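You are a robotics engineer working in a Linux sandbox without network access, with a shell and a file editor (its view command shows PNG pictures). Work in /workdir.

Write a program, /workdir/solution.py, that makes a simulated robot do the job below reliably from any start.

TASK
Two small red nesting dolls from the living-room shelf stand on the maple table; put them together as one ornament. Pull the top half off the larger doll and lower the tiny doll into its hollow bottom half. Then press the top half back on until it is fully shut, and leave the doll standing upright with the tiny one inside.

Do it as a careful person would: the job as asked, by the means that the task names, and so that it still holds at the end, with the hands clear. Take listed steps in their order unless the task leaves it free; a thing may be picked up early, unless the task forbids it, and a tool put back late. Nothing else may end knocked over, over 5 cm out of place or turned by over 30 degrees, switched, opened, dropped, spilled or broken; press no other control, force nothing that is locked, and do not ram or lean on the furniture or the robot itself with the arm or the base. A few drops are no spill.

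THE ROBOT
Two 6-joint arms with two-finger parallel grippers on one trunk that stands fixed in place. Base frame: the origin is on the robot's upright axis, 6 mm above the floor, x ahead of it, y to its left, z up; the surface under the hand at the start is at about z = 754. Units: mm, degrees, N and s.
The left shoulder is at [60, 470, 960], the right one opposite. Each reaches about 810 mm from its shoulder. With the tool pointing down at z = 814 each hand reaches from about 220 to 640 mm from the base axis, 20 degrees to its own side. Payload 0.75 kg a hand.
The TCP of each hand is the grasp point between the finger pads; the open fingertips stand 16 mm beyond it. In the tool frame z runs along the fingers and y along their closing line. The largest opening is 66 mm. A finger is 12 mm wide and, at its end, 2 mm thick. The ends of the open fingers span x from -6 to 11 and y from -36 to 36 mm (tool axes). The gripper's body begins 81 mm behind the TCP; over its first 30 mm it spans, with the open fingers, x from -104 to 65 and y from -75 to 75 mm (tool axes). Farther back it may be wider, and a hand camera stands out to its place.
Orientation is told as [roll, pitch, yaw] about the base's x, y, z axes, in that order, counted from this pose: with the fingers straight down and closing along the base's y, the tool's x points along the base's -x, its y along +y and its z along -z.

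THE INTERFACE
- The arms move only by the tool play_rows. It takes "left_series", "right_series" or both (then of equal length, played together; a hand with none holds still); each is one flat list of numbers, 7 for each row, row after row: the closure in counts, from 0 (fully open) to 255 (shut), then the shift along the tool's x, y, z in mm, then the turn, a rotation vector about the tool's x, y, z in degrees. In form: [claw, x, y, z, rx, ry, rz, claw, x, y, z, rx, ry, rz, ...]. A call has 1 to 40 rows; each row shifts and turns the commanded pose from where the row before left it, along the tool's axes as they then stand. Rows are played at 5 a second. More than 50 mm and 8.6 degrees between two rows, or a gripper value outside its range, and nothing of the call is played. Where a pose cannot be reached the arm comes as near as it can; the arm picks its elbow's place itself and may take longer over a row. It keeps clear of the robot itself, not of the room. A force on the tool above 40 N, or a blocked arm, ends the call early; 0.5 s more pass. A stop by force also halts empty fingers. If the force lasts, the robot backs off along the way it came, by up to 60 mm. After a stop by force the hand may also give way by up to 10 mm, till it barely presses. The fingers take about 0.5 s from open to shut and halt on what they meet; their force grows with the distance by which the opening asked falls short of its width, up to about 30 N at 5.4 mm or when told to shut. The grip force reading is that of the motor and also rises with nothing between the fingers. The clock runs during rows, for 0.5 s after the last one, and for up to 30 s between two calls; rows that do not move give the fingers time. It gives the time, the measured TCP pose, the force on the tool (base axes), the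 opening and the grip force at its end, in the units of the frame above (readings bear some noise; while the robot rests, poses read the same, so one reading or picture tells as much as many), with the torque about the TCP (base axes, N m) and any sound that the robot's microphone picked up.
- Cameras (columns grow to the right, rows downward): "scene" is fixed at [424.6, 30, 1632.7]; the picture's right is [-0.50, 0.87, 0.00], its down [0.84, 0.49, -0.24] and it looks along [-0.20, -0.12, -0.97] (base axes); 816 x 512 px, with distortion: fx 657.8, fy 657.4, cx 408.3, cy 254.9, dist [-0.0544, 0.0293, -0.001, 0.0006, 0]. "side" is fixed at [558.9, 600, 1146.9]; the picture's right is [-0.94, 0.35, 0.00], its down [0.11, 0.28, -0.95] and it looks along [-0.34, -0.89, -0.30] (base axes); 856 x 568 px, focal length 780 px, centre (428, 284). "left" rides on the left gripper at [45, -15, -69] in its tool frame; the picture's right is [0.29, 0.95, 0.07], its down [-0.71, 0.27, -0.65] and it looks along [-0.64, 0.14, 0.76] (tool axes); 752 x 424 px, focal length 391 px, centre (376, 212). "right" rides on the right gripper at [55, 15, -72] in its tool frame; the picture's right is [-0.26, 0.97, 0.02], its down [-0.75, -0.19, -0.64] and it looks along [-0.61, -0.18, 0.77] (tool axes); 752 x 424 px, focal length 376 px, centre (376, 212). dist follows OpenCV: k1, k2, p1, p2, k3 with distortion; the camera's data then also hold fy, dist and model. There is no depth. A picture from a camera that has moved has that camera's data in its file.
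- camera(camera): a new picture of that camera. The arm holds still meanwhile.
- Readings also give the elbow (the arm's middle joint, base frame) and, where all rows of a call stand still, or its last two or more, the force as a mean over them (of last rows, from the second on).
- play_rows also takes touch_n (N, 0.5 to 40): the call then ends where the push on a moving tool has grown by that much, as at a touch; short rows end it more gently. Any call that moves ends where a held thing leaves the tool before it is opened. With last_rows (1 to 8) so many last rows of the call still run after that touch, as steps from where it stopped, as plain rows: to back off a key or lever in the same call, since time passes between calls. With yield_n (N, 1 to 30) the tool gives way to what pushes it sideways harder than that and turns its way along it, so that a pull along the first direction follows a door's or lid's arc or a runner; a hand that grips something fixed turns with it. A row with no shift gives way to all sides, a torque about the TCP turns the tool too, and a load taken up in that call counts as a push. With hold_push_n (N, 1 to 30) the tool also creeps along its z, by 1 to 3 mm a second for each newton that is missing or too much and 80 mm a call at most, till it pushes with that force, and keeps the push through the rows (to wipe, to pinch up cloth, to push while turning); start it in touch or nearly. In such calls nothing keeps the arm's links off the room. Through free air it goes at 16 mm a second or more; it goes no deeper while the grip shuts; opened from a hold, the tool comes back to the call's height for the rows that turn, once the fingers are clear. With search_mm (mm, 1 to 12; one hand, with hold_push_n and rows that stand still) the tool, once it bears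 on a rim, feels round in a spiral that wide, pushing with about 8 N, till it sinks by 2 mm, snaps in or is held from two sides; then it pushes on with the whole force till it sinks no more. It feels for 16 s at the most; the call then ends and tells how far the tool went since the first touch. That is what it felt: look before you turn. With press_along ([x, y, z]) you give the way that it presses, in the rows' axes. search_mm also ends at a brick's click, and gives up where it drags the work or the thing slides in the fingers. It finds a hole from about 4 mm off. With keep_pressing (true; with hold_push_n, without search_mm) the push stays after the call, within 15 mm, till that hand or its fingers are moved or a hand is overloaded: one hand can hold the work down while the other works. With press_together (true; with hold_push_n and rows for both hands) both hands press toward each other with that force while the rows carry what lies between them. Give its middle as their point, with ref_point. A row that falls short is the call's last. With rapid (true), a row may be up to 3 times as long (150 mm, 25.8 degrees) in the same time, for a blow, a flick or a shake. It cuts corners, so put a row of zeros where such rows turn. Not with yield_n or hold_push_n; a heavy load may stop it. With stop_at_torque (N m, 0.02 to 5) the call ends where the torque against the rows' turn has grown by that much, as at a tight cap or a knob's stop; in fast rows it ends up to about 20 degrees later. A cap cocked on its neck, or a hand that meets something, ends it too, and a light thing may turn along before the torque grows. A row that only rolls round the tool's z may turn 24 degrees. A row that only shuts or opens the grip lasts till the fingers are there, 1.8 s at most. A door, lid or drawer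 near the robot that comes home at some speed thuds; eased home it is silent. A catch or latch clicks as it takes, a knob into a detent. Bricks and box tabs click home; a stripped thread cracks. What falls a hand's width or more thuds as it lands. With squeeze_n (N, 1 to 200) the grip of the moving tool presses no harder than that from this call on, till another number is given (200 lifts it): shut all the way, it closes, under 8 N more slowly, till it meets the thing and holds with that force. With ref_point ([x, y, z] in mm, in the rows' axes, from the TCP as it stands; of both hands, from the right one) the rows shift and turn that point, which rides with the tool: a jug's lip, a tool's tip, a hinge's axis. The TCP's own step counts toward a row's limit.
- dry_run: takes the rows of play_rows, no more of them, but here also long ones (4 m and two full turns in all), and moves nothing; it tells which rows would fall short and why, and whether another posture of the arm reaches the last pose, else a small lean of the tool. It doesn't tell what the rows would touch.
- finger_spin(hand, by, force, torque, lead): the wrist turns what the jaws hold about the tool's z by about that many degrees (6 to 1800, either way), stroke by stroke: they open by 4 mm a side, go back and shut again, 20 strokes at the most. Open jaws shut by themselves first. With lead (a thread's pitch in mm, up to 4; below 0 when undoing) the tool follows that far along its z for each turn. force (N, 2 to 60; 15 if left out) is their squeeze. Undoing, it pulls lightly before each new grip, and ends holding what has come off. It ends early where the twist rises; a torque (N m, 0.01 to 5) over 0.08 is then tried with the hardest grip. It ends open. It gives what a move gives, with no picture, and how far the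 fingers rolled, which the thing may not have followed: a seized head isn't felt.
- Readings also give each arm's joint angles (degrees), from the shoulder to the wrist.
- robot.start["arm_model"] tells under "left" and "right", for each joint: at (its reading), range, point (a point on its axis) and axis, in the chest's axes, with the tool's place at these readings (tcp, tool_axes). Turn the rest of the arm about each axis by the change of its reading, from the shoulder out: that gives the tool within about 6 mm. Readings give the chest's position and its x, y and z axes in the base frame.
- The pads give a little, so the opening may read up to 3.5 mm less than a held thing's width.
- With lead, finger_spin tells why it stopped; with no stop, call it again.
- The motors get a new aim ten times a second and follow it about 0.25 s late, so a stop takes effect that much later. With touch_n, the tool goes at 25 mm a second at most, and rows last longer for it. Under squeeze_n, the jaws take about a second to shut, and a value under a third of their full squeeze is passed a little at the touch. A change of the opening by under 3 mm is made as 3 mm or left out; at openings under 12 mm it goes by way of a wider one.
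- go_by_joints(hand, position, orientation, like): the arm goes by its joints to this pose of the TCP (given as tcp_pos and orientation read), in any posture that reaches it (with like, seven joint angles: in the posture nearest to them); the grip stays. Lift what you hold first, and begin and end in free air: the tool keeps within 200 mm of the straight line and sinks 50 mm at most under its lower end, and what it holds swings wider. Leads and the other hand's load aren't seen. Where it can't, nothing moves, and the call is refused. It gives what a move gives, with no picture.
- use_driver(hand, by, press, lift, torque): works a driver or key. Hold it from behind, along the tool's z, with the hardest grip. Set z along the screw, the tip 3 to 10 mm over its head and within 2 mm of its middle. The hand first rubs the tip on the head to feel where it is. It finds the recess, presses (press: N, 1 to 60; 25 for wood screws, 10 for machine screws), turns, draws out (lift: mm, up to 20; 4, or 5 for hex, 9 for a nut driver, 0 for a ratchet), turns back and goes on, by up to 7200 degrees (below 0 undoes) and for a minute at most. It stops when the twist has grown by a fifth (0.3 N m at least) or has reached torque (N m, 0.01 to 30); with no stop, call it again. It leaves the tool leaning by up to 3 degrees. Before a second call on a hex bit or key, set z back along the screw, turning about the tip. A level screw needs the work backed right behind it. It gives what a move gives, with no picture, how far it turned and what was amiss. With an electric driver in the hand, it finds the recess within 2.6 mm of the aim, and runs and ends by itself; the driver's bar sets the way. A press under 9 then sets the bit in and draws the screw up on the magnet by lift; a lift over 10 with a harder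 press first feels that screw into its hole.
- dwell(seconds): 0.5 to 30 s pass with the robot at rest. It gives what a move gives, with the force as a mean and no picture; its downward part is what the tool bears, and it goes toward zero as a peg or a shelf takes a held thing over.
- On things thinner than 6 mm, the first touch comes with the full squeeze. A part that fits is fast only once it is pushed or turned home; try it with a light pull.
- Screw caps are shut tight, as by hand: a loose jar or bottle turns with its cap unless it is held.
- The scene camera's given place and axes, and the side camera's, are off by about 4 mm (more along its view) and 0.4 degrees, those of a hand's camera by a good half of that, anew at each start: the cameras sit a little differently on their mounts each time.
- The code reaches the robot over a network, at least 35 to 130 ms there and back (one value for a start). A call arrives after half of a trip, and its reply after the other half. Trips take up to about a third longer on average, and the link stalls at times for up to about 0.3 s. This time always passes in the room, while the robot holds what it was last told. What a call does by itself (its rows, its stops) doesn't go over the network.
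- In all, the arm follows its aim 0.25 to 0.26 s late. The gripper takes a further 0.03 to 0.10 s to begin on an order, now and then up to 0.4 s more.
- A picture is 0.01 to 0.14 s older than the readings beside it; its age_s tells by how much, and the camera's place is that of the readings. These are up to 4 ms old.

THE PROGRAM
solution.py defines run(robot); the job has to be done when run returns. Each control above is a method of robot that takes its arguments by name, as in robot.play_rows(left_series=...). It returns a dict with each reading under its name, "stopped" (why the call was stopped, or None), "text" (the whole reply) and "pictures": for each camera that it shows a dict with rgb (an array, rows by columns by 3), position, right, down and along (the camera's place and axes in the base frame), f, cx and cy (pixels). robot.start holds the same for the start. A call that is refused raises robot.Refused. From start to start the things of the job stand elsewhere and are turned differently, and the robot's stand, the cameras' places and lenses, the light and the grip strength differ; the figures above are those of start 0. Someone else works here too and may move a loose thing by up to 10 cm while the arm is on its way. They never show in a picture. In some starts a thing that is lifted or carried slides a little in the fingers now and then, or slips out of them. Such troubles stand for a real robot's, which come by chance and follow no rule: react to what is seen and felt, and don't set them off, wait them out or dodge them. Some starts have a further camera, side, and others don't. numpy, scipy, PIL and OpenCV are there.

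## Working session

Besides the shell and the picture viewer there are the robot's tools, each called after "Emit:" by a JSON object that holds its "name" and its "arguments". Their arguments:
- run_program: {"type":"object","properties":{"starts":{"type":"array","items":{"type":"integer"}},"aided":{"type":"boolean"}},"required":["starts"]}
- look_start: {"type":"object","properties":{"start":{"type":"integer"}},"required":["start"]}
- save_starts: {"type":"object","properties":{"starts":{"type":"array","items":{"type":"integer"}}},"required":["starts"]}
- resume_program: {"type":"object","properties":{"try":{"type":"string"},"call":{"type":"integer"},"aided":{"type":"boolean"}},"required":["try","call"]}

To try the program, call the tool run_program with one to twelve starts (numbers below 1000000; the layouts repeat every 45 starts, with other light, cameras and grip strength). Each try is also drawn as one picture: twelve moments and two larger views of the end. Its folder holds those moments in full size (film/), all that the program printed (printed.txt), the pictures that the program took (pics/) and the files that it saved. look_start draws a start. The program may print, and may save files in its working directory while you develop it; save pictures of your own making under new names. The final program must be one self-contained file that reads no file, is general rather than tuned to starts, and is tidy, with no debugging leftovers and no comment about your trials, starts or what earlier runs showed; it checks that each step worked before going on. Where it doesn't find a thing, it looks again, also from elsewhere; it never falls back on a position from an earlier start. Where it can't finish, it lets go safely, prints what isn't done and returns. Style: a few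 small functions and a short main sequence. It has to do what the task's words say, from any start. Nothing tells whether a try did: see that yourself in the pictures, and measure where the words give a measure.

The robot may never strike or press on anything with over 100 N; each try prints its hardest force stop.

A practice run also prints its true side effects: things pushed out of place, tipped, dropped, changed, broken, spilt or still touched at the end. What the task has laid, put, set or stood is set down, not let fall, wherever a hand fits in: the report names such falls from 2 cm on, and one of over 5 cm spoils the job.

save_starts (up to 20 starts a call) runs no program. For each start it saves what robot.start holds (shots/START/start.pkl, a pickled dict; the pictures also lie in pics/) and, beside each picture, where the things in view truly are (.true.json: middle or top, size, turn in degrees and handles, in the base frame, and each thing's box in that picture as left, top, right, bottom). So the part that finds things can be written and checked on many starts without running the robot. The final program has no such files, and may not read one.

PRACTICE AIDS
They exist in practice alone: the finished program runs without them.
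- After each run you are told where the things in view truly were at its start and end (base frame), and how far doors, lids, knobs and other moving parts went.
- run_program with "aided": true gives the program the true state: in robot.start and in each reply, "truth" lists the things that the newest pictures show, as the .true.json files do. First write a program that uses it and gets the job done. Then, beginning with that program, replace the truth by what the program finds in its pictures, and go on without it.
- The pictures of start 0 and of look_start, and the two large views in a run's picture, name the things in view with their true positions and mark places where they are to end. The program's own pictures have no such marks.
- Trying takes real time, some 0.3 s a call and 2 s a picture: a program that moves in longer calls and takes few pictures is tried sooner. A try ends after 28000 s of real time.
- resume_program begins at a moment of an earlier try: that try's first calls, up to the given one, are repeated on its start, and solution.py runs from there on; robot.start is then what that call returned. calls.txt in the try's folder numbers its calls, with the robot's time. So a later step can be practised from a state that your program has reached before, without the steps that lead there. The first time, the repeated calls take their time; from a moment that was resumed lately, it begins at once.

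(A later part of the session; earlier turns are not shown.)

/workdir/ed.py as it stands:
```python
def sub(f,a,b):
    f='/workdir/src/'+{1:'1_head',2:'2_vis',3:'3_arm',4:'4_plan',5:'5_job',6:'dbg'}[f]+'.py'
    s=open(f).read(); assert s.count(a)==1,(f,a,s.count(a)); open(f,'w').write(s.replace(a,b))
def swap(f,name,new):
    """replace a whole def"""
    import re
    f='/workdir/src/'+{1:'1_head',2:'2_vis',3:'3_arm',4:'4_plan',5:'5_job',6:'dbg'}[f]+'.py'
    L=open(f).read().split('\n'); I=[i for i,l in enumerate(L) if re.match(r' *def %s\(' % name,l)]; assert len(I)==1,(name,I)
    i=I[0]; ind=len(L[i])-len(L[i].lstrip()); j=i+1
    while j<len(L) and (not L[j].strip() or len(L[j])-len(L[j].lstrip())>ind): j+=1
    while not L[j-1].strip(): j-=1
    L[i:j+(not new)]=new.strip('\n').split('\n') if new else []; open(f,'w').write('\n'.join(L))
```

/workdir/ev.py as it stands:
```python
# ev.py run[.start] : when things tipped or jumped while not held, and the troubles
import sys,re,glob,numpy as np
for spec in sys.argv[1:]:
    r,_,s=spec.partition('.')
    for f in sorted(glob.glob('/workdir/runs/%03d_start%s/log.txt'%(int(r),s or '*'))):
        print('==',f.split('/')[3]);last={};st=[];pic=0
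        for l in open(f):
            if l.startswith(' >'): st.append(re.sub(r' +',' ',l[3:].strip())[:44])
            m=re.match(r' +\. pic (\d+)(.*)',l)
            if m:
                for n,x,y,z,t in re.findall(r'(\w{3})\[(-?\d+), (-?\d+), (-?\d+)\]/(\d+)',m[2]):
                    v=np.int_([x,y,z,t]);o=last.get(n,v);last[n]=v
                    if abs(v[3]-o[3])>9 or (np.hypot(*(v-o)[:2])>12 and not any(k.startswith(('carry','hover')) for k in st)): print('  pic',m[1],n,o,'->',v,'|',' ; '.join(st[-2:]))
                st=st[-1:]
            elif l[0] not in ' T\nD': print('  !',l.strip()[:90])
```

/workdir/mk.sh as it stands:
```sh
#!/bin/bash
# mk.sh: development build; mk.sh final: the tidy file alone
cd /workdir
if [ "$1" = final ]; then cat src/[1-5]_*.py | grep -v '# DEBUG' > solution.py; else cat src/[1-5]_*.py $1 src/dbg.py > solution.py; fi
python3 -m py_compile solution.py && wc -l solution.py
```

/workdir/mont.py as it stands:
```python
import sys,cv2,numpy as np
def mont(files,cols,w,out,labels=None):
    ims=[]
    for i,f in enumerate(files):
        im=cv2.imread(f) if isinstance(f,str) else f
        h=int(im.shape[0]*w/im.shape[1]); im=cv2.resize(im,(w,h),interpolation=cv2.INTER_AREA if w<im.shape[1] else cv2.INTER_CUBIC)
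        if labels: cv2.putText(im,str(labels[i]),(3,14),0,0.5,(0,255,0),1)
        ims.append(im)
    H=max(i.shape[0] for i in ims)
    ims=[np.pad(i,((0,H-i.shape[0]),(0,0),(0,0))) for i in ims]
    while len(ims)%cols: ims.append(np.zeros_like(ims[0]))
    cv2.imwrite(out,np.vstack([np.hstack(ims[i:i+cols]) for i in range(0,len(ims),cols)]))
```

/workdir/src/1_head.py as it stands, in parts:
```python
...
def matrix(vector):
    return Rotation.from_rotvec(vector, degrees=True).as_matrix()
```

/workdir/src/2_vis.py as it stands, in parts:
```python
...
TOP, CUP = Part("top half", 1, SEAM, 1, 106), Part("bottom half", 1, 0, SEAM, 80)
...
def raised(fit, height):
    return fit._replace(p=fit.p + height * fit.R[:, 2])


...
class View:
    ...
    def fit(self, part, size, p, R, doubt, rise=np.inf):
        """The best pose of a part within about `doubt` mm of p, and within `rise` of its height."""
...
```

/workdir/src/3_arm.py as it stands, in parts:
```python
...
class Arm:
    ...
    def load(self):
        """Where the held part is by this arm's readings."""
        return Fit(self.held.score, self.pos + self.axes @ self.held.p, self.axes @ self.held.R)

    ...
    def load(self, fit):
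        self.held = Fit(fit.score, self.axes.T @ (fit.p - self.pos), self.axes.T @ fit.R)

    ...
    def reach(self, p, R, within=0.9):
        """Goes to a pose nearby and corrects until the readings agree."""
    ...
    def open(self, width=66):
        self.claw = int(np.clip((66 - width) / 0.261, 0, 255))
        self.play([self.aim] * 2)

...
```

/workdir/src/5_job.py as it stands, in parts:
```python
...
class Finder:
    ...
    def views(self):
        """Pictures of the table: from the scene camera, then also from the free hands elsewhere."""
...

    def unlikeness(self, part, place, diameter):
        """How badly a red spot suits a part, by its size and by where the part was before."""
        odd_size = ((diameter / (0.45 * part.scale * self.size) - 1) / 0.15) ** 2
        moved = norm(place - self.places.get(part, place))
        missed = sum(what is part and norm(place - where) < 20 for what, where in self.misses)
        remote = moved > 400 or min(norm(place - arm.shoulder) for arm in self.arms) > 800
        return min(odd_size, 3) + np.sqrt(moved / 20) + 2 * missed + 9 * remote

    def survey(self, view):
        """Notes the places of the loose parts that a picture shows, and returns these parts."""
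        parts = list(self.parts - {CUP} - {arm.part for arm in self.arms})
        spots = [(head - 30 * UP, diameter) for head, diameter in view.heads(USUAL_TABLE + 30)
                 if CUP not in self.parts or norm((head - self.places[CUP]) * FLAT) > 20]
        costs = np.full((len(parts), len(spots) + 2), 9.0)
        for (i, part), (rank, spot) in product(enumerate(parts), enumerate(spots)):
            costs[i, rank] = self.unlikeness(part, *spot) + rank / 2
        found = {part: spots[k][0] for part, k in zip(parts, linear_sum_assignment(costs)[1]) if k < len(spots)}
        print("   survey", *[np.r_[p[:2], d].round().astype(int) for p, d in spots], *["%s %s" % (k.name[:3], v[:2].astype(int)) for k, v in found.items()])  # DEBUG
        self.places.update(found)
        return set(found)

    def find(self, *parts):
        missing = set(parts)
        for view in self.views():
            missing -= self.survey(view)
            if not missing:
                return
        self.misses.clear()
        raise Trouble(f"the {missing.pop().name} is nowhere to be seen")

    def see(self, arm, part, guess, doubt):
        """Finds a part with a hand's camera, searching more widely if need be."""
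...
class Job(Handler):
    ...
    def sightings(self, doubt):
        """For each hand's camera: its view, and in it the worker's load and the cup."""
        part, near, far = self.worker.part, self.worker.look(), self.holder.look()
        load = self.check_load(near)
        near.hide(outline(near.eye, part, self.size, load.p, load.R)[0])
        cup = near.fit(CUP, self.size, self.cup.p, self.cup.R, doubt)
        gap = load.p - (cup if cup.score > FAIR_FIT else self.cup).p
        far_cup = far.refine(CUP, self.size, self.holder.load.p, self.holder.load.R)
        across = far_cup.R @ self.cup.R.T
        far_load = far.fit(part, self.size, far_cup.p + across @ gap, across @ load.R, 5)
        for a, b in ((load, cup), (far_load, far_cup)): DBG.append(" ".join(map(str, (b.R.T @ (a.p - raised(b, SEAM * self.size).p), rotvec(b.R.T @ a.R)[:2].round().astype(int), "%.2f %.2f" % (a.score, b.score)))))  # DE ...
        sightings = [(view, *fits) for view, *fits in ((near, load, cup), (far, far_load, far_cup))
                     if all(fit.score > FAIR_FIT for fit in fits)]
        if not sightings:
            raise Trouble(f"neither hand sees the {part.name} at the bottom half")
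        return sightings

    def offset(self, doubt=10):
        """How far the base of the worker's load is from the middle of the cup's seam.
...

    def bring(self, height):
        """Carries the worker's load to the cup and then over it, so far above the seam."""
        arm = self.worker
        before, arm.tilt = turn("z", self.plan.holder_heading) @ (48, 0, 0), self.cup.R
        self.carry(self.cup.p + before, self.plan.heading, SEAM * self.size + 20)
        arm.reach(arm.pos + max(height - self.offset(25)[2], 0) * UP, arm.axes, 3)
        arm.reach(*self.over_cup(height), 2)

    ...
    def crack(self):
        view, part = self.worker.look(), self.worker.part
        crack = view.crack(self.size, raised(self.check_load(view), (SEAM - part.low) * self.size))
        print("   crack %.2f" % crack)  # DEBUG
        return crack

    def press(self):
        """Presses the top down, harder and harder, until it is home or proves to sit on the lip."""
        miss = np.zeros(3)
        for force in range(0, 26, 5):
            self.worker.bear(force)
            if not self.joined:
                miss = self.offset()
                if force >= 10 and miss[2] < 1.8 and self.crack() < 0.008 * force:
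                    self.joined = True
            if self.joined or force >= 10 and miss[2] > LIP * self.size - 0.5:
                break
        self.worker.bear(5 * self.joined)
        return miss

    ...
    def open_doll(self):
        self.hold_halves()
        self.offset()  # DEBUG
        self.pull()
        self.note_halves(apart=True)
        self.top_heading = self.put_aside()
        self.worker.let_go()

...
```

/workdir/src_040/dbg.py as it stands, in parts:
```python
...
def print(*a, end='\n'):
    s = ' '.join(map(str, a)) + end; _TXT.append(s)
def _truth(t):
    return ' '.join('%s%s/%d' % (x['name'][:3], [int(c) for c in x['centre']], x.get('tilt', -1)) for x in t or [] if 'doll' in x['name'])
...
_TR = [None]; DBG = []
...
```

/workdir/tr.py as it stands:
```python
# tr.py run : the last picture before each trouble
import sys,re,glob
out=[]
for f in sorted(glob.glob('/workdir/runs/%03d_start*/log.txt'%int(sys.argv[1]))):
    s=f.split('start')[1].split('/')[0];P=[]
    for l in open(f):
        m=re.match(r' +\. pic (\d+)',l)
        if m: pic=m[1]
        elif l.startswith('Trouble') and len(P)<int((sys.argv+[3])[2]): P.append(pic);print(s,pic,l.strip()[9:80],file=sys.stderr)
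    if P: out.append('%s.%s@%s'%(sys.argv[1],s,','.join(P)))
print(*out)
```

View /workdir/pics/m.png

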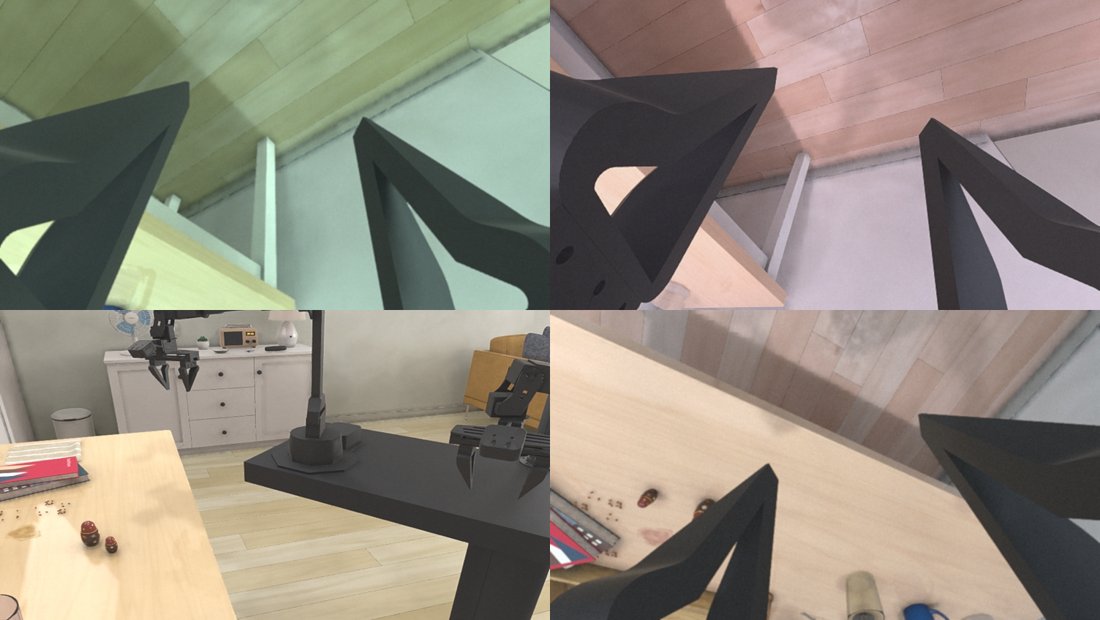

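```bash
cd /workdir && python3 - <<'EOF'
import re,glob,numpy as np
np.set_printoptions(precision=1,suppress=True,linewidth=200)
for f in sorted(glob.glob('runs/047*/log.txt')+glob.glob('runs/046*/log.txt')):
    st=None; out={'8':[],'5':[]}; hd=0
    for l in open(f):
        m=re.match(r' plan \S+ \w+ \[.*\] (\S+)',l)
        if m: hd=np.radians(float(m.group(1)))
        if l.startswith(' > '): st=l.split()[2][0] if 'hover' in l else None
        if l.startswith('    H') and st in out:
            v=[np.array(list(map(float,x.split()))) for x in re.findall(r'\[([-\d. ]+)\]',l)[:5]]
            out[st].append((v[2]-v[4])[:2]@[np.cos(hd),np.sin(hd)])
    print(f[5:16],np.array(out['8'][:5]),np.array(out['5'][1:9]))
EOF
```

```text
046_start13 [ 0.5 -0.1] [-0.4  0.2]
046_start14 [-2.  -0.8] []
046_start15 [0.  0.8] [1.1 0.6]
046_start16 [-1.8 -0.5 -0.7] [-2.8 -1.8 -2.1 -1.8 -4.5 -3.1 -1.8]
046_start17 [-0.6  0.2] [ 3.6 -7.9 -2.7 -2.5]
046_start18 [] []
046_start19 [-1.8 -0.3  0.8] [-2.  -1.6 -0.8 -1.8 -1.6]
046_start20 [] []
046_start22 [] []
046_start23 [] [-1.3 -0.8]
046_start24 [-0.8 -1.3] [-0.5 -0.8 -1.1 -0.6 -1.3 -7.  -2.5 -0.9]
046_start25 [4.3 0.2] [-0.8 -0.5 -0.5 -0.1 -0.8]
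047_start14 [-0.3  0.6  1.3] [-1.5]
047_start18 [ 6.9 -2.7 -1.6] [-10.2  -2.7  -2.8]
047_start20 [ 0.1 -0.7] [2.5 0.7]
047_start22 [-0.4  0.5  0.1] [-8.8  0.9  1.7  3.1 -3.  -0.6  1.1 -0.1]
047_start23 [0.5 0.2] [-1.9 -1.2]
047_start26 [-2.  1.] [-0.9]
047_start33 [] []
047_start8/ [-14.7   2.9] [-1.7]
```

```bash
cd /workdir && for s in 21 66 78 33; do echo == $s; awk '/ > |HEARD|Trouble/{st=$2" "$3" "$4} /\. [lr] /{t=$3} /pic .*sec/{match($0,/sec\[[^]]*\]\/[0-9]+/); c=substr($0,RSTART,RLENGTH); split(c,a,"/"); if ((a[2]-p)^2>5) print t, st, c; p=a[2]}' runs/051_start$s/log.txt | head -8; done; grep -H -B3 "left the tool" runs/0[3-5]*/log.txt | grep -o "0[0-9]*_start[0-9]*\|row [0-9]* \|> [a-z]*" | uniq | tr '\n' ' '; ls -d runs/0[3-5]* | wc -l
```

```text
== 21
55.4 carry [492.5 -70.8 sec[495, -75, 833]/4
89.3 pop 88.3  sec[497, -78, 779]/14
382.7 carry [ 524.8 sec[357, -39, 18]/76
== 66
60.8 carry [504.7 -68.2 sec[509, -71, 835]/4
94.5 take left larger sec[512, -71, 784]/8
191.9 recover   sec[516, -68, 783]/15
203.3 recover   sec[516, -68, 783]/12
== 78
388.7 press   sec[471, -90, 761]/19
== 33
264.2 carry [ 568.9 sec[580, -684, 786]/0
031_start1 row 2  031_start21 row 8  031_start3 row 4  031_start8 > carry 031_start8 row 7  034_start1 > bring 034_start1 > carry 034_start1 row 3  035_start1 row 2  035_start7 row 1  036_start8 row 4  051_start66 row 8  051_start66 > carry 051_start66 row 28  051_start78 > bring 051_start78 > carry 051_start78 row 7  051_start78 > carry 051_start78 row 10  051_start78 > carry 051_start78 row 18  78
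```

```bash
cd /workdir && for f in runs/0[345]*/log.txt; do awk -v f=${f:5:11} '/HEARD.*snap/{s=s" SNAP"} /HEARD.*pop/{if (s) s=s" POP"} / > press/{s=s" |"; p=1} / > hover/{p=0} /^    H/{if(p) s=s"."} /crack/{s=s" "$2; c=1} END{if(c) print f, s}' $f; done
```

```text
040_start1/  |... |. SNAP. 0.14 0.09
040_start21  SNAP POP |... |... 0.29. 0.33 SNAP. 0.09 0.10
040_start8/  |... 0.38 SNAP
041_start12  SNAP POP |.. SNAP 0.15 0.15
046_start13  |.. SNAP 0.07 0.06
046_start15  |... 0.33 SNAP 0.09 0.07
046_start16  |... |.. SNAP 0.04 0.05
046_start17  |.... 0.24 SNAP 0.10 0.07
046_start19  SNAP POP |... |.. SNAP 0.02 0.07
046_start23  |... 0.42 SNAP 0.10 0.09
046_start24  |... |.... SNAP 0.12 0.07
046_start25  |.. SNAP 0.11 0.09
047_start14  |... 0.38 SNAP 0.13 0.12
047_start18  |.. SNAP 0.03 0.03
047_start20  |.. SNAP 0.08 0.11
047_start22  |... 0.50 SNAP 0.15 0.08
047_start23  |.. SNAP 0.14 0.12
047_start26  |.. SNAP 0.09 0.10
047_start8/  |.. SNAP 0.06 0.06
051_start21  |... |.... 0.09 0.10
051_start33  |... 0.23 SNAP 0.04 0.05
051_start78  |... 0.12.
```

```bash
cd /workdir && python3 - <<'EOF'
from ed import *
sub(5,'''                if force >= 10 and miss[2] < 1.8 and self.crack() < 0.008 * force:''','''                if force >= 20 and miss[2] < 1.8 and self.crack() < 0.008 * force:''')
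sub(5,'''    def bring(self, height):
        """Carries the worker's load to the cup and then over it, so far above the seam."""
        arm = self.worker
''','''    def level_cup(self):
        """Sees how the cup sits in the holder's fingers, and turns it upright if it has tipped."""
        arm = self.holder
        cup = arm.load = self.see(arm, CUP, arm.load, 8)
        lean = np.degrees(np.cross(cup.R[:, 2], arm.tilt[:, 2]))
        print("   lean", lean, "%.2f" % cup.score, _truth(_TR[0]))  # DEBUG
        if norm(lean) > 5:
            middle = raised(cup, 0.3 * self.size).p
            arm.reach(middle + matrix(lean) @ (arm.pos - middle), matrix(lean) @ arm.axes, 2)

    def bring(self, height):
        """Carries the worker's load to the cup and then over it, so far above the seam."""
        arm = self.worker
        self.level_cup()
''')
EOF
./mk.sh
```

```text
1295 solution.py
```

Emit:
{"name": "run_program", "arguments": {"starts": [27,28,29,30,31,32,34,35], "aided": true}}

```text
start 27: the program ran to its end; ended at 319 s after 243 calls; force stops 0; side effects: none; picture: runs/053_start27/film.png
truly, at the start (base frame, mm): second smallest nesting doll middle [511.0, 57.0, 782.0], turned 76.0 degrees; smallest nesting doll middle [501.0, -23.0, 786.0], turned 82.0 degrees; top of the second smallest nesting doll middle [511.0, 57.0, 808.0], turned 76.0 degrees; poetry book middle [656.0, -286.0, 802.0], turned 44.0 degrees; travel book middle [657.0, -286.0, 781.0], turned 57.0 degrees; tumbler middle [610.0, 395.0, 815.0], turned 61.0 degrees
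truly, at the end (base frame, mm): second smallest nesting doll middle [509.0, 58.0, 782.0], turned 75.0 degrees; smallest nesting doll middle [507.0, 59.0, 790.0], turned -62.0 degrees; top of the second smallest nesting doll middle [509.0, 58.0, 808.0], turned -63.0 degrees; tumbler middle [610.0, 395.0, 815.0], turned 61.0 degrees; poetry book middle [656.0, -286.0, 802.0], turned 44.0 degrees; travel book middle [657.0, -286.0, 781.0], turned 57.0 degrees; tea timer middle [716.0, 226.0, 832.0], turned 94.0 degrees
pop 71.1; snap 289.4; Done: the doll stands shut, with the tiny one inside.

start 28: the program ran to its end; ended at 278 s after 239 calls; force stops 0; side effects: none; picture: runs/053_start28/film.png
truly, at the start (base frame, mm): second smallest nesting doll middle [411.0, 109.0, 780.0], turned 86.0 degrees; smallest nesting doll middle [307.0, 21.0, 784.0], turned -24.0 degrees; top of the second smallest nesting doll middle [411.0, 109.0, 807.0], turned 86.0 degrees; tumbler middle [550.0, 469.0, 812.0], turned 43.0 degrees; tea timer middle [658.0, 298.0, 828.0], turned 83.0 degrees; poetry book middle [567.0, -213.0, 799.0], turned 90.0 degrees; mug middle [564.0, 571.0, 813.0], turned -174.0 degrees; travel book middle [567.0, -213.0, 778.0], turned 103.0 degrees
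truly, at the end (base frame, mm): second smallest nesting doll middle [414.0, 107.0, 780.0], turned 87.0 degrees; smallest nesting doll middle [414.0, 107.0, 788.0], turned -4.0 degrees; top of the second smallest nesting doll middle [414.0, 107.0, 807.0], turned 90.0 degrees; poetry book middle [567.0, -213.0, 799.0], turned 90.0 degrees; travel book middle [567.0, -213.0, 778.0], turned 103.0 degrees; tumbler middle [550.0, 469.0, 812.0], turned 43.0 degrees; tea timer middle [658.0, 298.0, 828.0], turned 83.0 degrees; napkin middle [606.0, -472.0, 768.0], its own corners [[717.0, -563.0, 766.0], [716.0, -557.0, 768.0], [709.0, -560.0, 769.0], [706.0, -563.0, 770.0]], 26% lying open; mug middle [564.0, 571.0, 813.0], turned -174.0 degrees
pop 74.7; Trouble: the right camera does not show the tiny doll where it should be; snap 245.0; Done: the doll stands shut, with the tiny one inside.

start 29: the program ran to its end; ended at 261 s after 215 calls; force stops 0; side effects: none; picture: runs/053_start29/film.png
truly, at the start (base frame, mm): second smallest nesting doll middle [446.0, -14.0, 769.0], turned 68.0 degrees; smallest nesting doll middle [372.0, -61.0, 773.0], turned 170.0 degrees; top of the second smallest nesting doll middle [446.0, -14.0, 795.0], turned 68.0 degrees; poetry book middle [586.0, -360.0, 789.0], turned 90.0 degrees; travel book middle [586.0, -360.0, 768.0], turned 102.0 degrees; tea timer middle [720.0, 131.0, 819.0], turned 85.0 degrees; tumbler middle [648.0, 311.0, 802.0], turned 114.0 degrees
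truly, at the end (base frame, mm): second smallest nesting doll middle [446.0, -13.0, 769.0], turned 66.0 degrees; smallest nesting doll middle [446.0, -14.0, 777.0], turned 167.0 degrees; poetry book middle [586.0, -360.0, 789.0], turned 90.0 degrees; top of the second smallest nesting doll middle [446.0, -13.0, 795.0], turned 68.0 degrees; travel book middle [586.0, -360.0, 768.0], turned 102.0 degrees; tumbler middle [648.0, 311.0, 802.0], turned 114.0 degrees
pop 71.0; Trouble: the top half is not where it was; snap 229.6; Done: the doll stands shut, with the tiny one inside.

start 30: the program ran to its end; ended at 219 s after 174 calls; force stops 0; side effects: none; picture: runs/053_start30/film.png
truly, at the start (base frame, mm): second smallest nesting doll middle [431.0, 115.0, 783.0], turned 94.0 degrees; smallest nesting doll middle [520.0, -21.0, 788.0], turned 131.0 degrees; top of the second smallest nesting doll middle [431.0, 115.0, 811.0], turned 94.0 degrees; poetry book middle [591.0, -218.0, 802.0], turned 99.0 degrees; travel book middle [591.0, -218.0, 781.0], turned 112.0 degrees; tea timer middle [638.0, 293.0, 831.0], turned 89.0 degrees
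truly, at the end (base frame, mm): second smallest nesting doll middle [429.0, 114.0, 784.0], turned 91.0 degrees; smallest nesting doll middle [430.0, 114.0, 792.0], turned 130.0 degrees; top of the second smallest nesting doll middle [429.0, 114.0, 811.0], turned 93.0 degrees; poetry book middle [591.0, -218.0, 802.0], turned 99.0 degrees; travel book middle [591.0, -218.0, 781.0], turned 112.0 degrees; tea timer middle [638.0, 293.0, 831.0], turned 89.0 degrees; tumbler middle [538.0, 508.0, 815.0], turned 124.0 degrees
pop 60.1; snap 182.7; Done: the doll stands shut, with the tiny one inside.

start 31: the program ran to its end; ended at 205 s after 177 calls; force stops 0; side effects: none; picture: runs/053_start31/film.png
truly, at the start (base frame, mm): second smallest nesting doll middle [468.0, 148.0, 771.0], turned 110.0 degrees; smallest nesting doll middle [591.0, 130.0, 775.0], turned 160.0 degrees; top of the second smallest nesting doll middle [468.0, 148.0, 798.0], turned 110.0 degrees; tea timer middle [670.0, 321.0, 819.0], turned 52.0 degrees; tumbler middle [588.0, 499.0, 802.0], turned 75.0 degrees
truly, at the end (base frame, mm): second smallest nesting doll middle [468.0, 148.0, 771.0], turned 112.0 degrees; smallest nesting doll middle [466.0, 147.0, 779.0], turned 160.0 degrees; top of the second smallest nesting doll middle [468.0, 148.0, 798.0], turned 112.0 degrees; tea timer middle [670.0, 321.0, 819.0], turned 52.0 degrees; tumbler middle [588.0, 499.0, 802.0], turned 75.0 degrees; poetry book middle [651.0, -149.0, 789.0], turned 49.0 degrees; travel book middle [651.0, -149.0, 768.0], turned 62.0 degrees
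pop 62.6; snap 174.3; Done: the doll stands shut, with the tiny one inside.

start 32: the program ran to its end; ended at 256 s after 230 calls; force stops 0; side effects: none; picture: runs/053_start32/film.png
truly, at the start (base frame, mm): second smallest nesting doll middle [420.0, -3.0, 770.0], turned 90.0 degrees; smallest nesting doll middle [369.0, -112.0, 774.0], turned 141.0 degrees; top of the second smallest nesting doll middle [420.0, -3.0, 794.0], turned 90.0 degrees; tumbler middle [548.0, 288.0, 803.0], turned 38.0 degrees; poetry book middle [653.0, -300.0, 790.0], turned 38.0 degrees; tea timer middle [650.0, 196.0, 820.0], turned 126.0 degrees; travel book middle [653.0, -300.0, 769.0], turned 51.0 degrees
truly, at the end (base frame, mm): second smallest nesting doll middle [424.0, -2.0, 770.0], turned 94.0 degrees; smallest nesting doll middle [423.0, -3.0, 778.0], turned 175.0 degrees; tumbler middle [548.0, 288.0, 803.0], turned 38.0 degrees; top of the second smallest nesting doll middle [424.0, -2.0, 794.0], turned 76.0 degrees; mug middle [595.0, 426.0, 805.0], turned -157.0 degrees; tea timer middle [650.0, 196.0, 820.0], turned 126.0 degrees; poetry book middle [653.0, -300.0, 790.0], turned 38.0 degrees; travel book middle [653.0, -300.0, 769.0], turned 51.0 degrees; mug middle [530.0, 609.0, 805.0], turned 131.0 degrees
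pop 80.0; snap 224.0; Done: the doll stands shut, with the tiny one inside.

start 34: the program ran to its end; ended at 230 s after 188 calls; force stops 0; side effects: none; picture: runs/053_start34/film.png
truly, at the start (base frame, mm): second smallest nesting doll middle [439.0, 12.0, 770.0], turned 72.0 degrees; smallest nesting doll middle [432.0, -65.0, 774.0], turned 30.0 degrees; top of the second smallest nesting doll middle [439.0, 12.0, 795.0], turned 72.0 degrees; tumbler middle [628.0, 297.0, 802.0], turned 84.0 degrees; tea timer middle [689.0, 174.0, 819.0], turned 79.0 degrees; poetry book middle [602.0, -333.0, 789.0], turned 71.0 degrees; travel book middle [602.0, -333.0, 768.0], turned 83.0 degrees; mug middle [647.0, 468.0, 804.0], turned -159.0 degrees
truly, at the end (base frame, mm): second smallest nesting doll middle [441.0, 10.0, 770.0], turned 74.0 degrees; smallest nesting doll middle [441.0, 10.0, 777.0], turned 42.0 degrees; top of the second smallest nesting doll middle [441.0, 10.0, 795.0], turned 75.0 degrees; poetry book middle [602.0, -333.0, 789.0], turned 71.0 degrees; travel book middle [602.0, -333.0, 768.0], turned 83.0 degrees; tumbler middle [628.0, 297.0, 802.0], turned 84.0 degrees; tea timer middle [689.0, 174.0, 819.0], turned 79.0 degrees
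pop 80.5; snap 197.8; Done: the doll stands shut, with the tiny one inside.

start 35: the program ran to its end; ended at 238 s after 194 calls; force stops 0; side effects: none; picture: runs/053_start35/film.png
truly, at the start (base frame, mm): second smallest nesting doll middle [431.0, 22.0, 768.0], turned 102.0 degrees; smallest nesting doll middle [566.0, -51.0, 772.0], turned 7.0 degrees; top of the second smallest nesting doll middle [431.0, 22.0, 792.0], turned 102.0 degrees; poetry book middle [570.0, -320.0, 787.0], turned 62.0 degrees; travel book middle [570.0, -320.0, 766.0], turned 75.0 degrees; tumbler middle [553.0, 380.0, 800.0], turned 144.0 degrees
truly, at the end (base frame, mm): second smallest nesting doll middle [432.0, 20.0, 768.0], turned 97.0 degrees; smallest nesting doll middle [433.0, 20.0, 775.0], turned 5.0 degrees; tumbler middle [553.0, 380.0, 800.0], turned 144.0 degrees; poetry book middle [570.0, -320.0, 787.0], turned 62.0 degrees; travel book middle [570.0, -320.0, 766.0], turned 75.0 degrees; top of the second smallest nesting doll middle [432.0, 20.0, 792.0], turned 102.0 degrees; mug middle [621.0, 461.0, 802.0], turned 169.0 degrees; mug middle [572.0, 555.0, 802.0], turned -154.0 degrees
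pop 66.6; Trouble: neither hand sees the top half at the bottom half; snap 204.0; Done: the doll stands shut, with the tiny one inside.
```

```bash
cd /workdir && grep -h 'lean' runs/053*/log.txt | sed 's/sma.*//; s/sec\[.*\]//' | tr -s ' ' | tr '\n' ';'; echo; grep -h '  head' runs/053*/log.txt | tr '\n' ' '; python3 ev.py 53; ./L 53.27 | grep -v '^ H \[' | grep 'take\|plan\|survey\|set_down'; ./L 53.29 'take .* top half' 24 | grep -v '\. [lr] '; ./L 53.35 | grep -B8 Trouble
```

```text
 lean [-0.3 -0.0 0.0] 0.87 /0 ; lean [-0.1 0.0 0.0] 0.81 /0 ; lean [ 0.9 1.3 -0.0] 0.84 /0 ; lean [ 1.5 1.5 -0.1] 0.66 /0 ; lean [2.9 0.1 0.0] 0.79 /1 ; lean [3.7 0.3 0.0] 0.83 /1 ; lean [ 1.9 0.2 -0.0] 0.80 /0 ; lean [ 2.3 0.2 -0.0] 0.82 /0 ; lean [-0.8 -0.0 -0.0] 0.66 /1 ; lean [-1.1 0.1 -0.1] 0.67 /1 ; lean [-0.1 0.7 0.0] 0.64 /0 ; lean [-0.7 1.2 0.0] 0.64 /1 ; lean [-0.1 -1.2 -0.0] 0.72 /1 ; lean [ 0.5 -1.4 0.0] 0.80 /1 ; lean [-1.0 0.1 0.0] 0.68 /0 ; lean [-0.4 0.1 0.0] 0.65 /0 ;
   head 0.22    head 0.21    head 0.22    head 0.22    head 0.29    head 0.24    head 0.37    head 0.18 == 053_start27
  pic 3 sma [501 -23 786   0] -> [415  22 786   0] | find tiny doll larger doll ; take right larger doll [510.9 65.3 760.0] 60
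== 053_start28
  pic 25 sma [307  21 784   0] -> [346 -55 784   0] | take right tiny doll [297.9 20.7 760.0] 90
== 053_start29
== 053_start30
== 053_start31
== 053_start32
== 053_start34
== 053_start35
 survey [502 -18 15] [511 65 24] tin [502 -17] lar [510 65]
 plan 1.7 right [510.9 65.3 760.0] 60 -90
 > take right larger doll [510.9 65.3 760.0] 60
 > take left larger doll [510.9 65.3 760.0] -90
 survey
 > set_down [420.9 65.3 760.0] 30
 survey [441 60 21] [416 28 15] tin [415 27] top [440 60]
 > take left tiny doll [415.9 27.9 760.0] 25
 > take right bottom half [510.9 65.3 760.0] 75
 survey [440 61 21] top [440 61]
 > take left top half [440.4 61.1 760.0] 30
 > take right bottom half [510.9 65.3 760.0] 75
 > take right top half [643.2 -215.4 760.0] 75
 . pic 39 sec[446,-13,770]/1 sma[445,-14,778]/1 top[523,-55,771]/0
 . fit top half 0.18 [649.7 -218.0 733.7] moved [-3.4 -8.1 -27.7] tilt [1.4 2.3] H 53.3
 . fit top half 0.17 [626.6 -229.5 742.4] moved [-8.8 -19.5 -35.1] tilt [-11.5 107.9] H 53.3
 . fit top half 0.22 [639.4 -233.7 772.5] moved [1.7 -14.8 -5.0] tilt [-21.6 106.2] H 53.3
 . fit top half 0.30 [654.5 -234.9 763.6] moved [10.3 -9.5 -13.9] tilt [-59.8 95.4] H 53.3
 . fit top half 0.26 [638.7 -270.4 790.0] moved [-14.5 -42.5 12.5] tilt [-83.5 80.6] H 53.3
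 . fit top half 0.32 [650.9 -243.7 777.7] moved [-11.2 -18.1 0.2] tilt [-109.1 54.7] H 53.3
 . fit top half 0.19 [679.7 -200.5 755.2] moved [11.0 18.6 -22.3] tilt [-122.6 38.1] H 53.3
 . fit top half 0.24 [658.5 -235.5 748.5] moved [-12.6 -25.3 -28.9] tilt [-133.4 15.0] H 53.3
 . fit top half 0.20 [656.0 -222.0 753.8] moved [-12.8 -20.8 -23.7] tilt [121.9 41.4] H 53.3
 . fit top half 0.25 [651.3 -215.8 751.3] moved [-11.0 -21.2 -26.2] tilt [104.8 63.0] H 53.3
 . fit top half 0.24 [652.5 -219.3 765.6] moved [-0.9 -27.2 -11.9] tilt [79.8 84.0] H 53.3
 . fit top half 0.25 [645.3 -232.5 776.4] moved [0.9 -38.0 -1.1] tilt [62.1 94.7] H 53.3
 . fit top half 0.23 [637.1 -239.8 785.7] moved [-0.8 -38.8 8.2] tilt [30.5 105.7] H 53.3
Trouble: the top half is not where it was
 > recover
 . pic 40 sec[446,-13,770]/1 sma[445,-14,778]/1 top[523,-55,771]/0
 caliper right 28.8 H 51.6
 caliper right 29.2 H 52.3
 light larger doll -0.8
 took H 52.3 w 27.7 bias [8.2 2.4 -1.4]
 > take left larger doll [434.4 13.3 760.0] -70
 HEARD pop 66.6
 light larger doll 0.1
 took H 52.3 w 28.6 bias [-8.5 6.2 -7.5]
Trouble: neither hand sees the top half at the bottom half
```

```bash
cd /workdir && python3 tr.py 53; python3 ov.py $(python3 tr.py 53)
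```

```text
53.28@25 53.29@39 53.35@1828 25 the right camera does not show the tiny doll where it should be
29 39 the top half is not where it was
35 18 neither hand sees the top half at the bottom half
28 25 the right camera does not show the tiny doll where it should be
29 39 the top half is not where it was
35 18 neither hand sees the top half at the bottom half
```

View /workdir/pics/m.png

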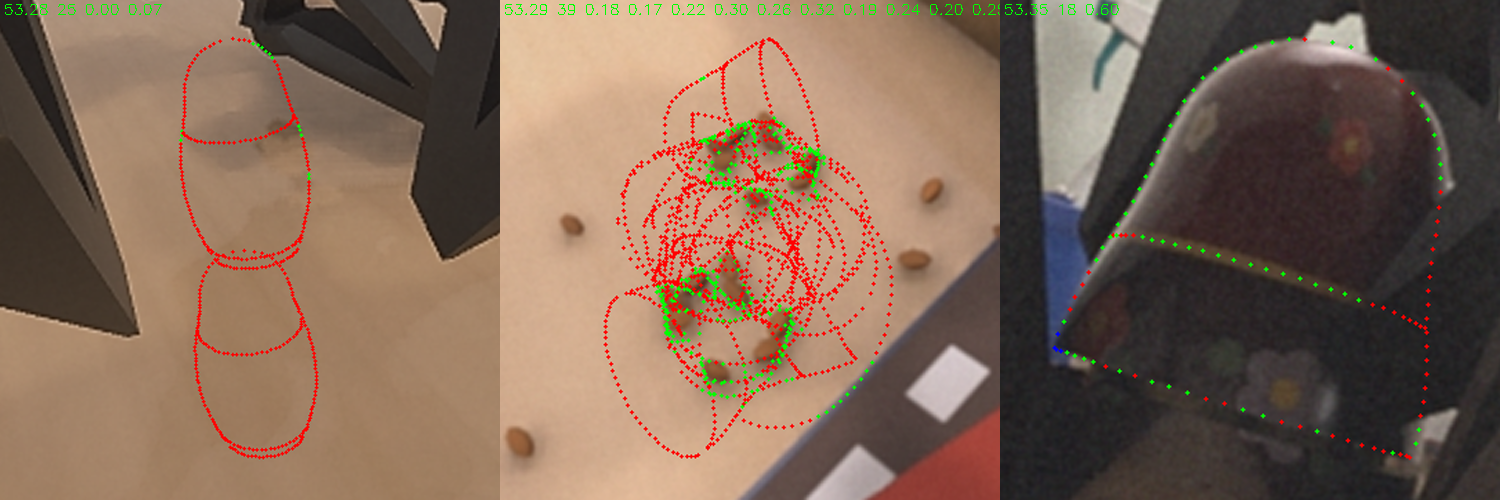

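```bash
cd /workdir && python3 - <<'EOF'
from ed import *
sub(5,'''        self.offset()  # DEBUG
''','')
sub(5,'''    def unlikeness(self, part, place, diameter):''','''    def unlikeness(self, part, place, diameter, within):''')
sub(5,'''remote = moved > 400 or''','''remote = moved > within or''')
sub(5,'''    def survey(self, view):''','''    def survey(self, view, within=130):''')
sub(5,'''self.unlikeness(part, *spot) +''','''self.unlikeness(part, *spot, within) +''')
sub(5,'''        for view in self.views():
            missing -= self.survey(view)''','''        for count, view in enumerate(self.views()):
            missing -= self.survey(view, min(130 + 90 * count, 400))''')
EOF
./L 53.35 'pic 16' 14; ./L 53.35 | grep -A30 Trouble | cut -c1-150; python3 ov.py 53.35@18 53.35@19
```

```text
 . pic 16 sec[433,22,768]/0 sma[566,-51,772]/0 top[434,21,793]/0
 . fit top half 0.88 [443.4 14.5 783.5] moved [-0.2 -0.5 0.4] tilt [1.4 -0.8] H 52.3
 . held [12.7 0.2 16.5] [0.5 -0.8] 27.7
 . pic 17 sec[433,22,768]/0 sma[566,-51,772]/0 top[434,21,793]/0
 . pic 18 sec[433,22,768]/0 sma[566,-51,772]/0 top[434,21,793]/0
 . fit top half 0.84 [443.7 15.4 782.8] moved [0.3 0.9 -0.7] tilt [0.0 -0.5] H 52.3
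 . held [12.6 0.1 17.7] [0.6 0.7] 27.7
 . fit bottom half 0.29 [447.6 24.2 754.0] moved [3.9 9.1 -6.0] tilt [2.1 -0.7] H 52.3
 . fit top half 0.60 [428.5 18.4 776.9] moved [1.4 -3.0 1.3] tilt [-0.7 2.0] H 52.3
Trouble: neither hand sees the top half at the bottom half
 > recover
 . pic 19 sec[433,22,768]/0 sma[566,-51,772]/0 top[434,21,793]/0
 survey [570 -57 14] tin [569 -56]
 > set_down [512.3 -31.7 760.0] 70
Trouble: neither hand sees the top half at the bottom half
 > recover
 survey [570 -57 14] tin [569 -56]
 > set_down [512.3 -31.7 760.0] 70
 > carry [520.5 -29.3 758.6] 70 48
 > find tiny doll
 survey [518 -25 21] [570 -57 15] tin [570 -56] top [518 -24]
 > take right tiny doll [570.0 -56.9 760.0] 80
 light tiny doll -1.5
 took H 52.3 w 16.7 bias [4.8 -0.0 0.7]
 > bring 18
 lean [-1.0 0.1 0.0] 0.68 sec[433,22,768]/0 sma[565,-50,773]/0 top[512,-20,769]/0
 > carry [460.1 -30.0 760.0] 80 43.6
 H [18.4 -46.3 26.5] [-3 -2] 0.74 0.54 W [17.5 -47.9 25.8] [0 -1] 0.89 0.55 = [18.1 -46.6 25.9] sec[433,22,768]/0 sma[451,-24,820]/1 top[512,-20,769]/
 > hover 8 1.5
 H [-0.1 0.7 19.3] [-2 -1] 0.70 0.64 W [0.5 3.4 6.5] [0 -1] 0.85 0.07 = [0.7 -0.7 19.5] sec[433,22,768]/0 sma[434,22,814]/1 top[512,-20,769]/0
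 H [-0.3 1.6 8.7] [-2 -1] 0.74 0.58 W [0.9 3.3 7.4] [-1 0] 0.78 0.21 = [-0.3 1.7 8.7] sec[433,22,768]/0 sma[433,23,803]/1 top[512,-20,769]/0
 H [0.3 -1.1 7.5] [-3 -1] 0.73 0.65 W [-0.3 -3.5 8.6] [0 -1] 0.80 0.27 = [0.7 -1.9 7.6] sec[433,22,768]/0 sma[434,21,802]/1 top[512,-20,769]/0
 H [-0.3 0.1 7.8] [-3 -1] 0.71 0.64 W [2.2 4.6 4.7] [-1 0] 0.79 0.28 = [-0.4 0.3 7.7] sec[433,22,768]/0 sma[433,22,802]/1 top[512,-20,769]/0
 sink room 12.4 short 1.0
 head 0.18
 > find top half
 survey [518 -25 21] top [518 -24]
 > take right top half [518.3 -24.7 760.0] 70
 light top half -0.8
 took H 52.3 w 27.7 bias [2.5 -3.3 -1.7]
 > bring 24
 lean [-0.4 0.1 0.0] 0.65 sec[433,22,768]/0 sma[434,22,775]/0 top[512,-20,769]/0
 > carry [460.9 -27.9 758.0] 80 43.6
 H [21.1 -45.5 22.9] [1 0] 0.61 0.70 W [18.2 -46.2 23.4] [0 0] 0.92 0.74 = [19.4 -42.9 22.2] sec[433,22,768]/0 sma[434,22,775]/0 top[452,-21,813]/1
 > hover 21 2.5
```

```bash
cd /workdir && python3 - <<'EOF'
from ed import *
sub(5,'''        across = far_cup.R @ self.cup.R.T
''','''        if far_cup.score < 0.5:
            far_cup = far.fit(CUP, self.size, self.holder.load.p, self.holder.load.R, 5)
        across = far_cup.R @ self.cup.R.T
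''')
EOF
./mk.sh
```

```text
1296 solution.py
```

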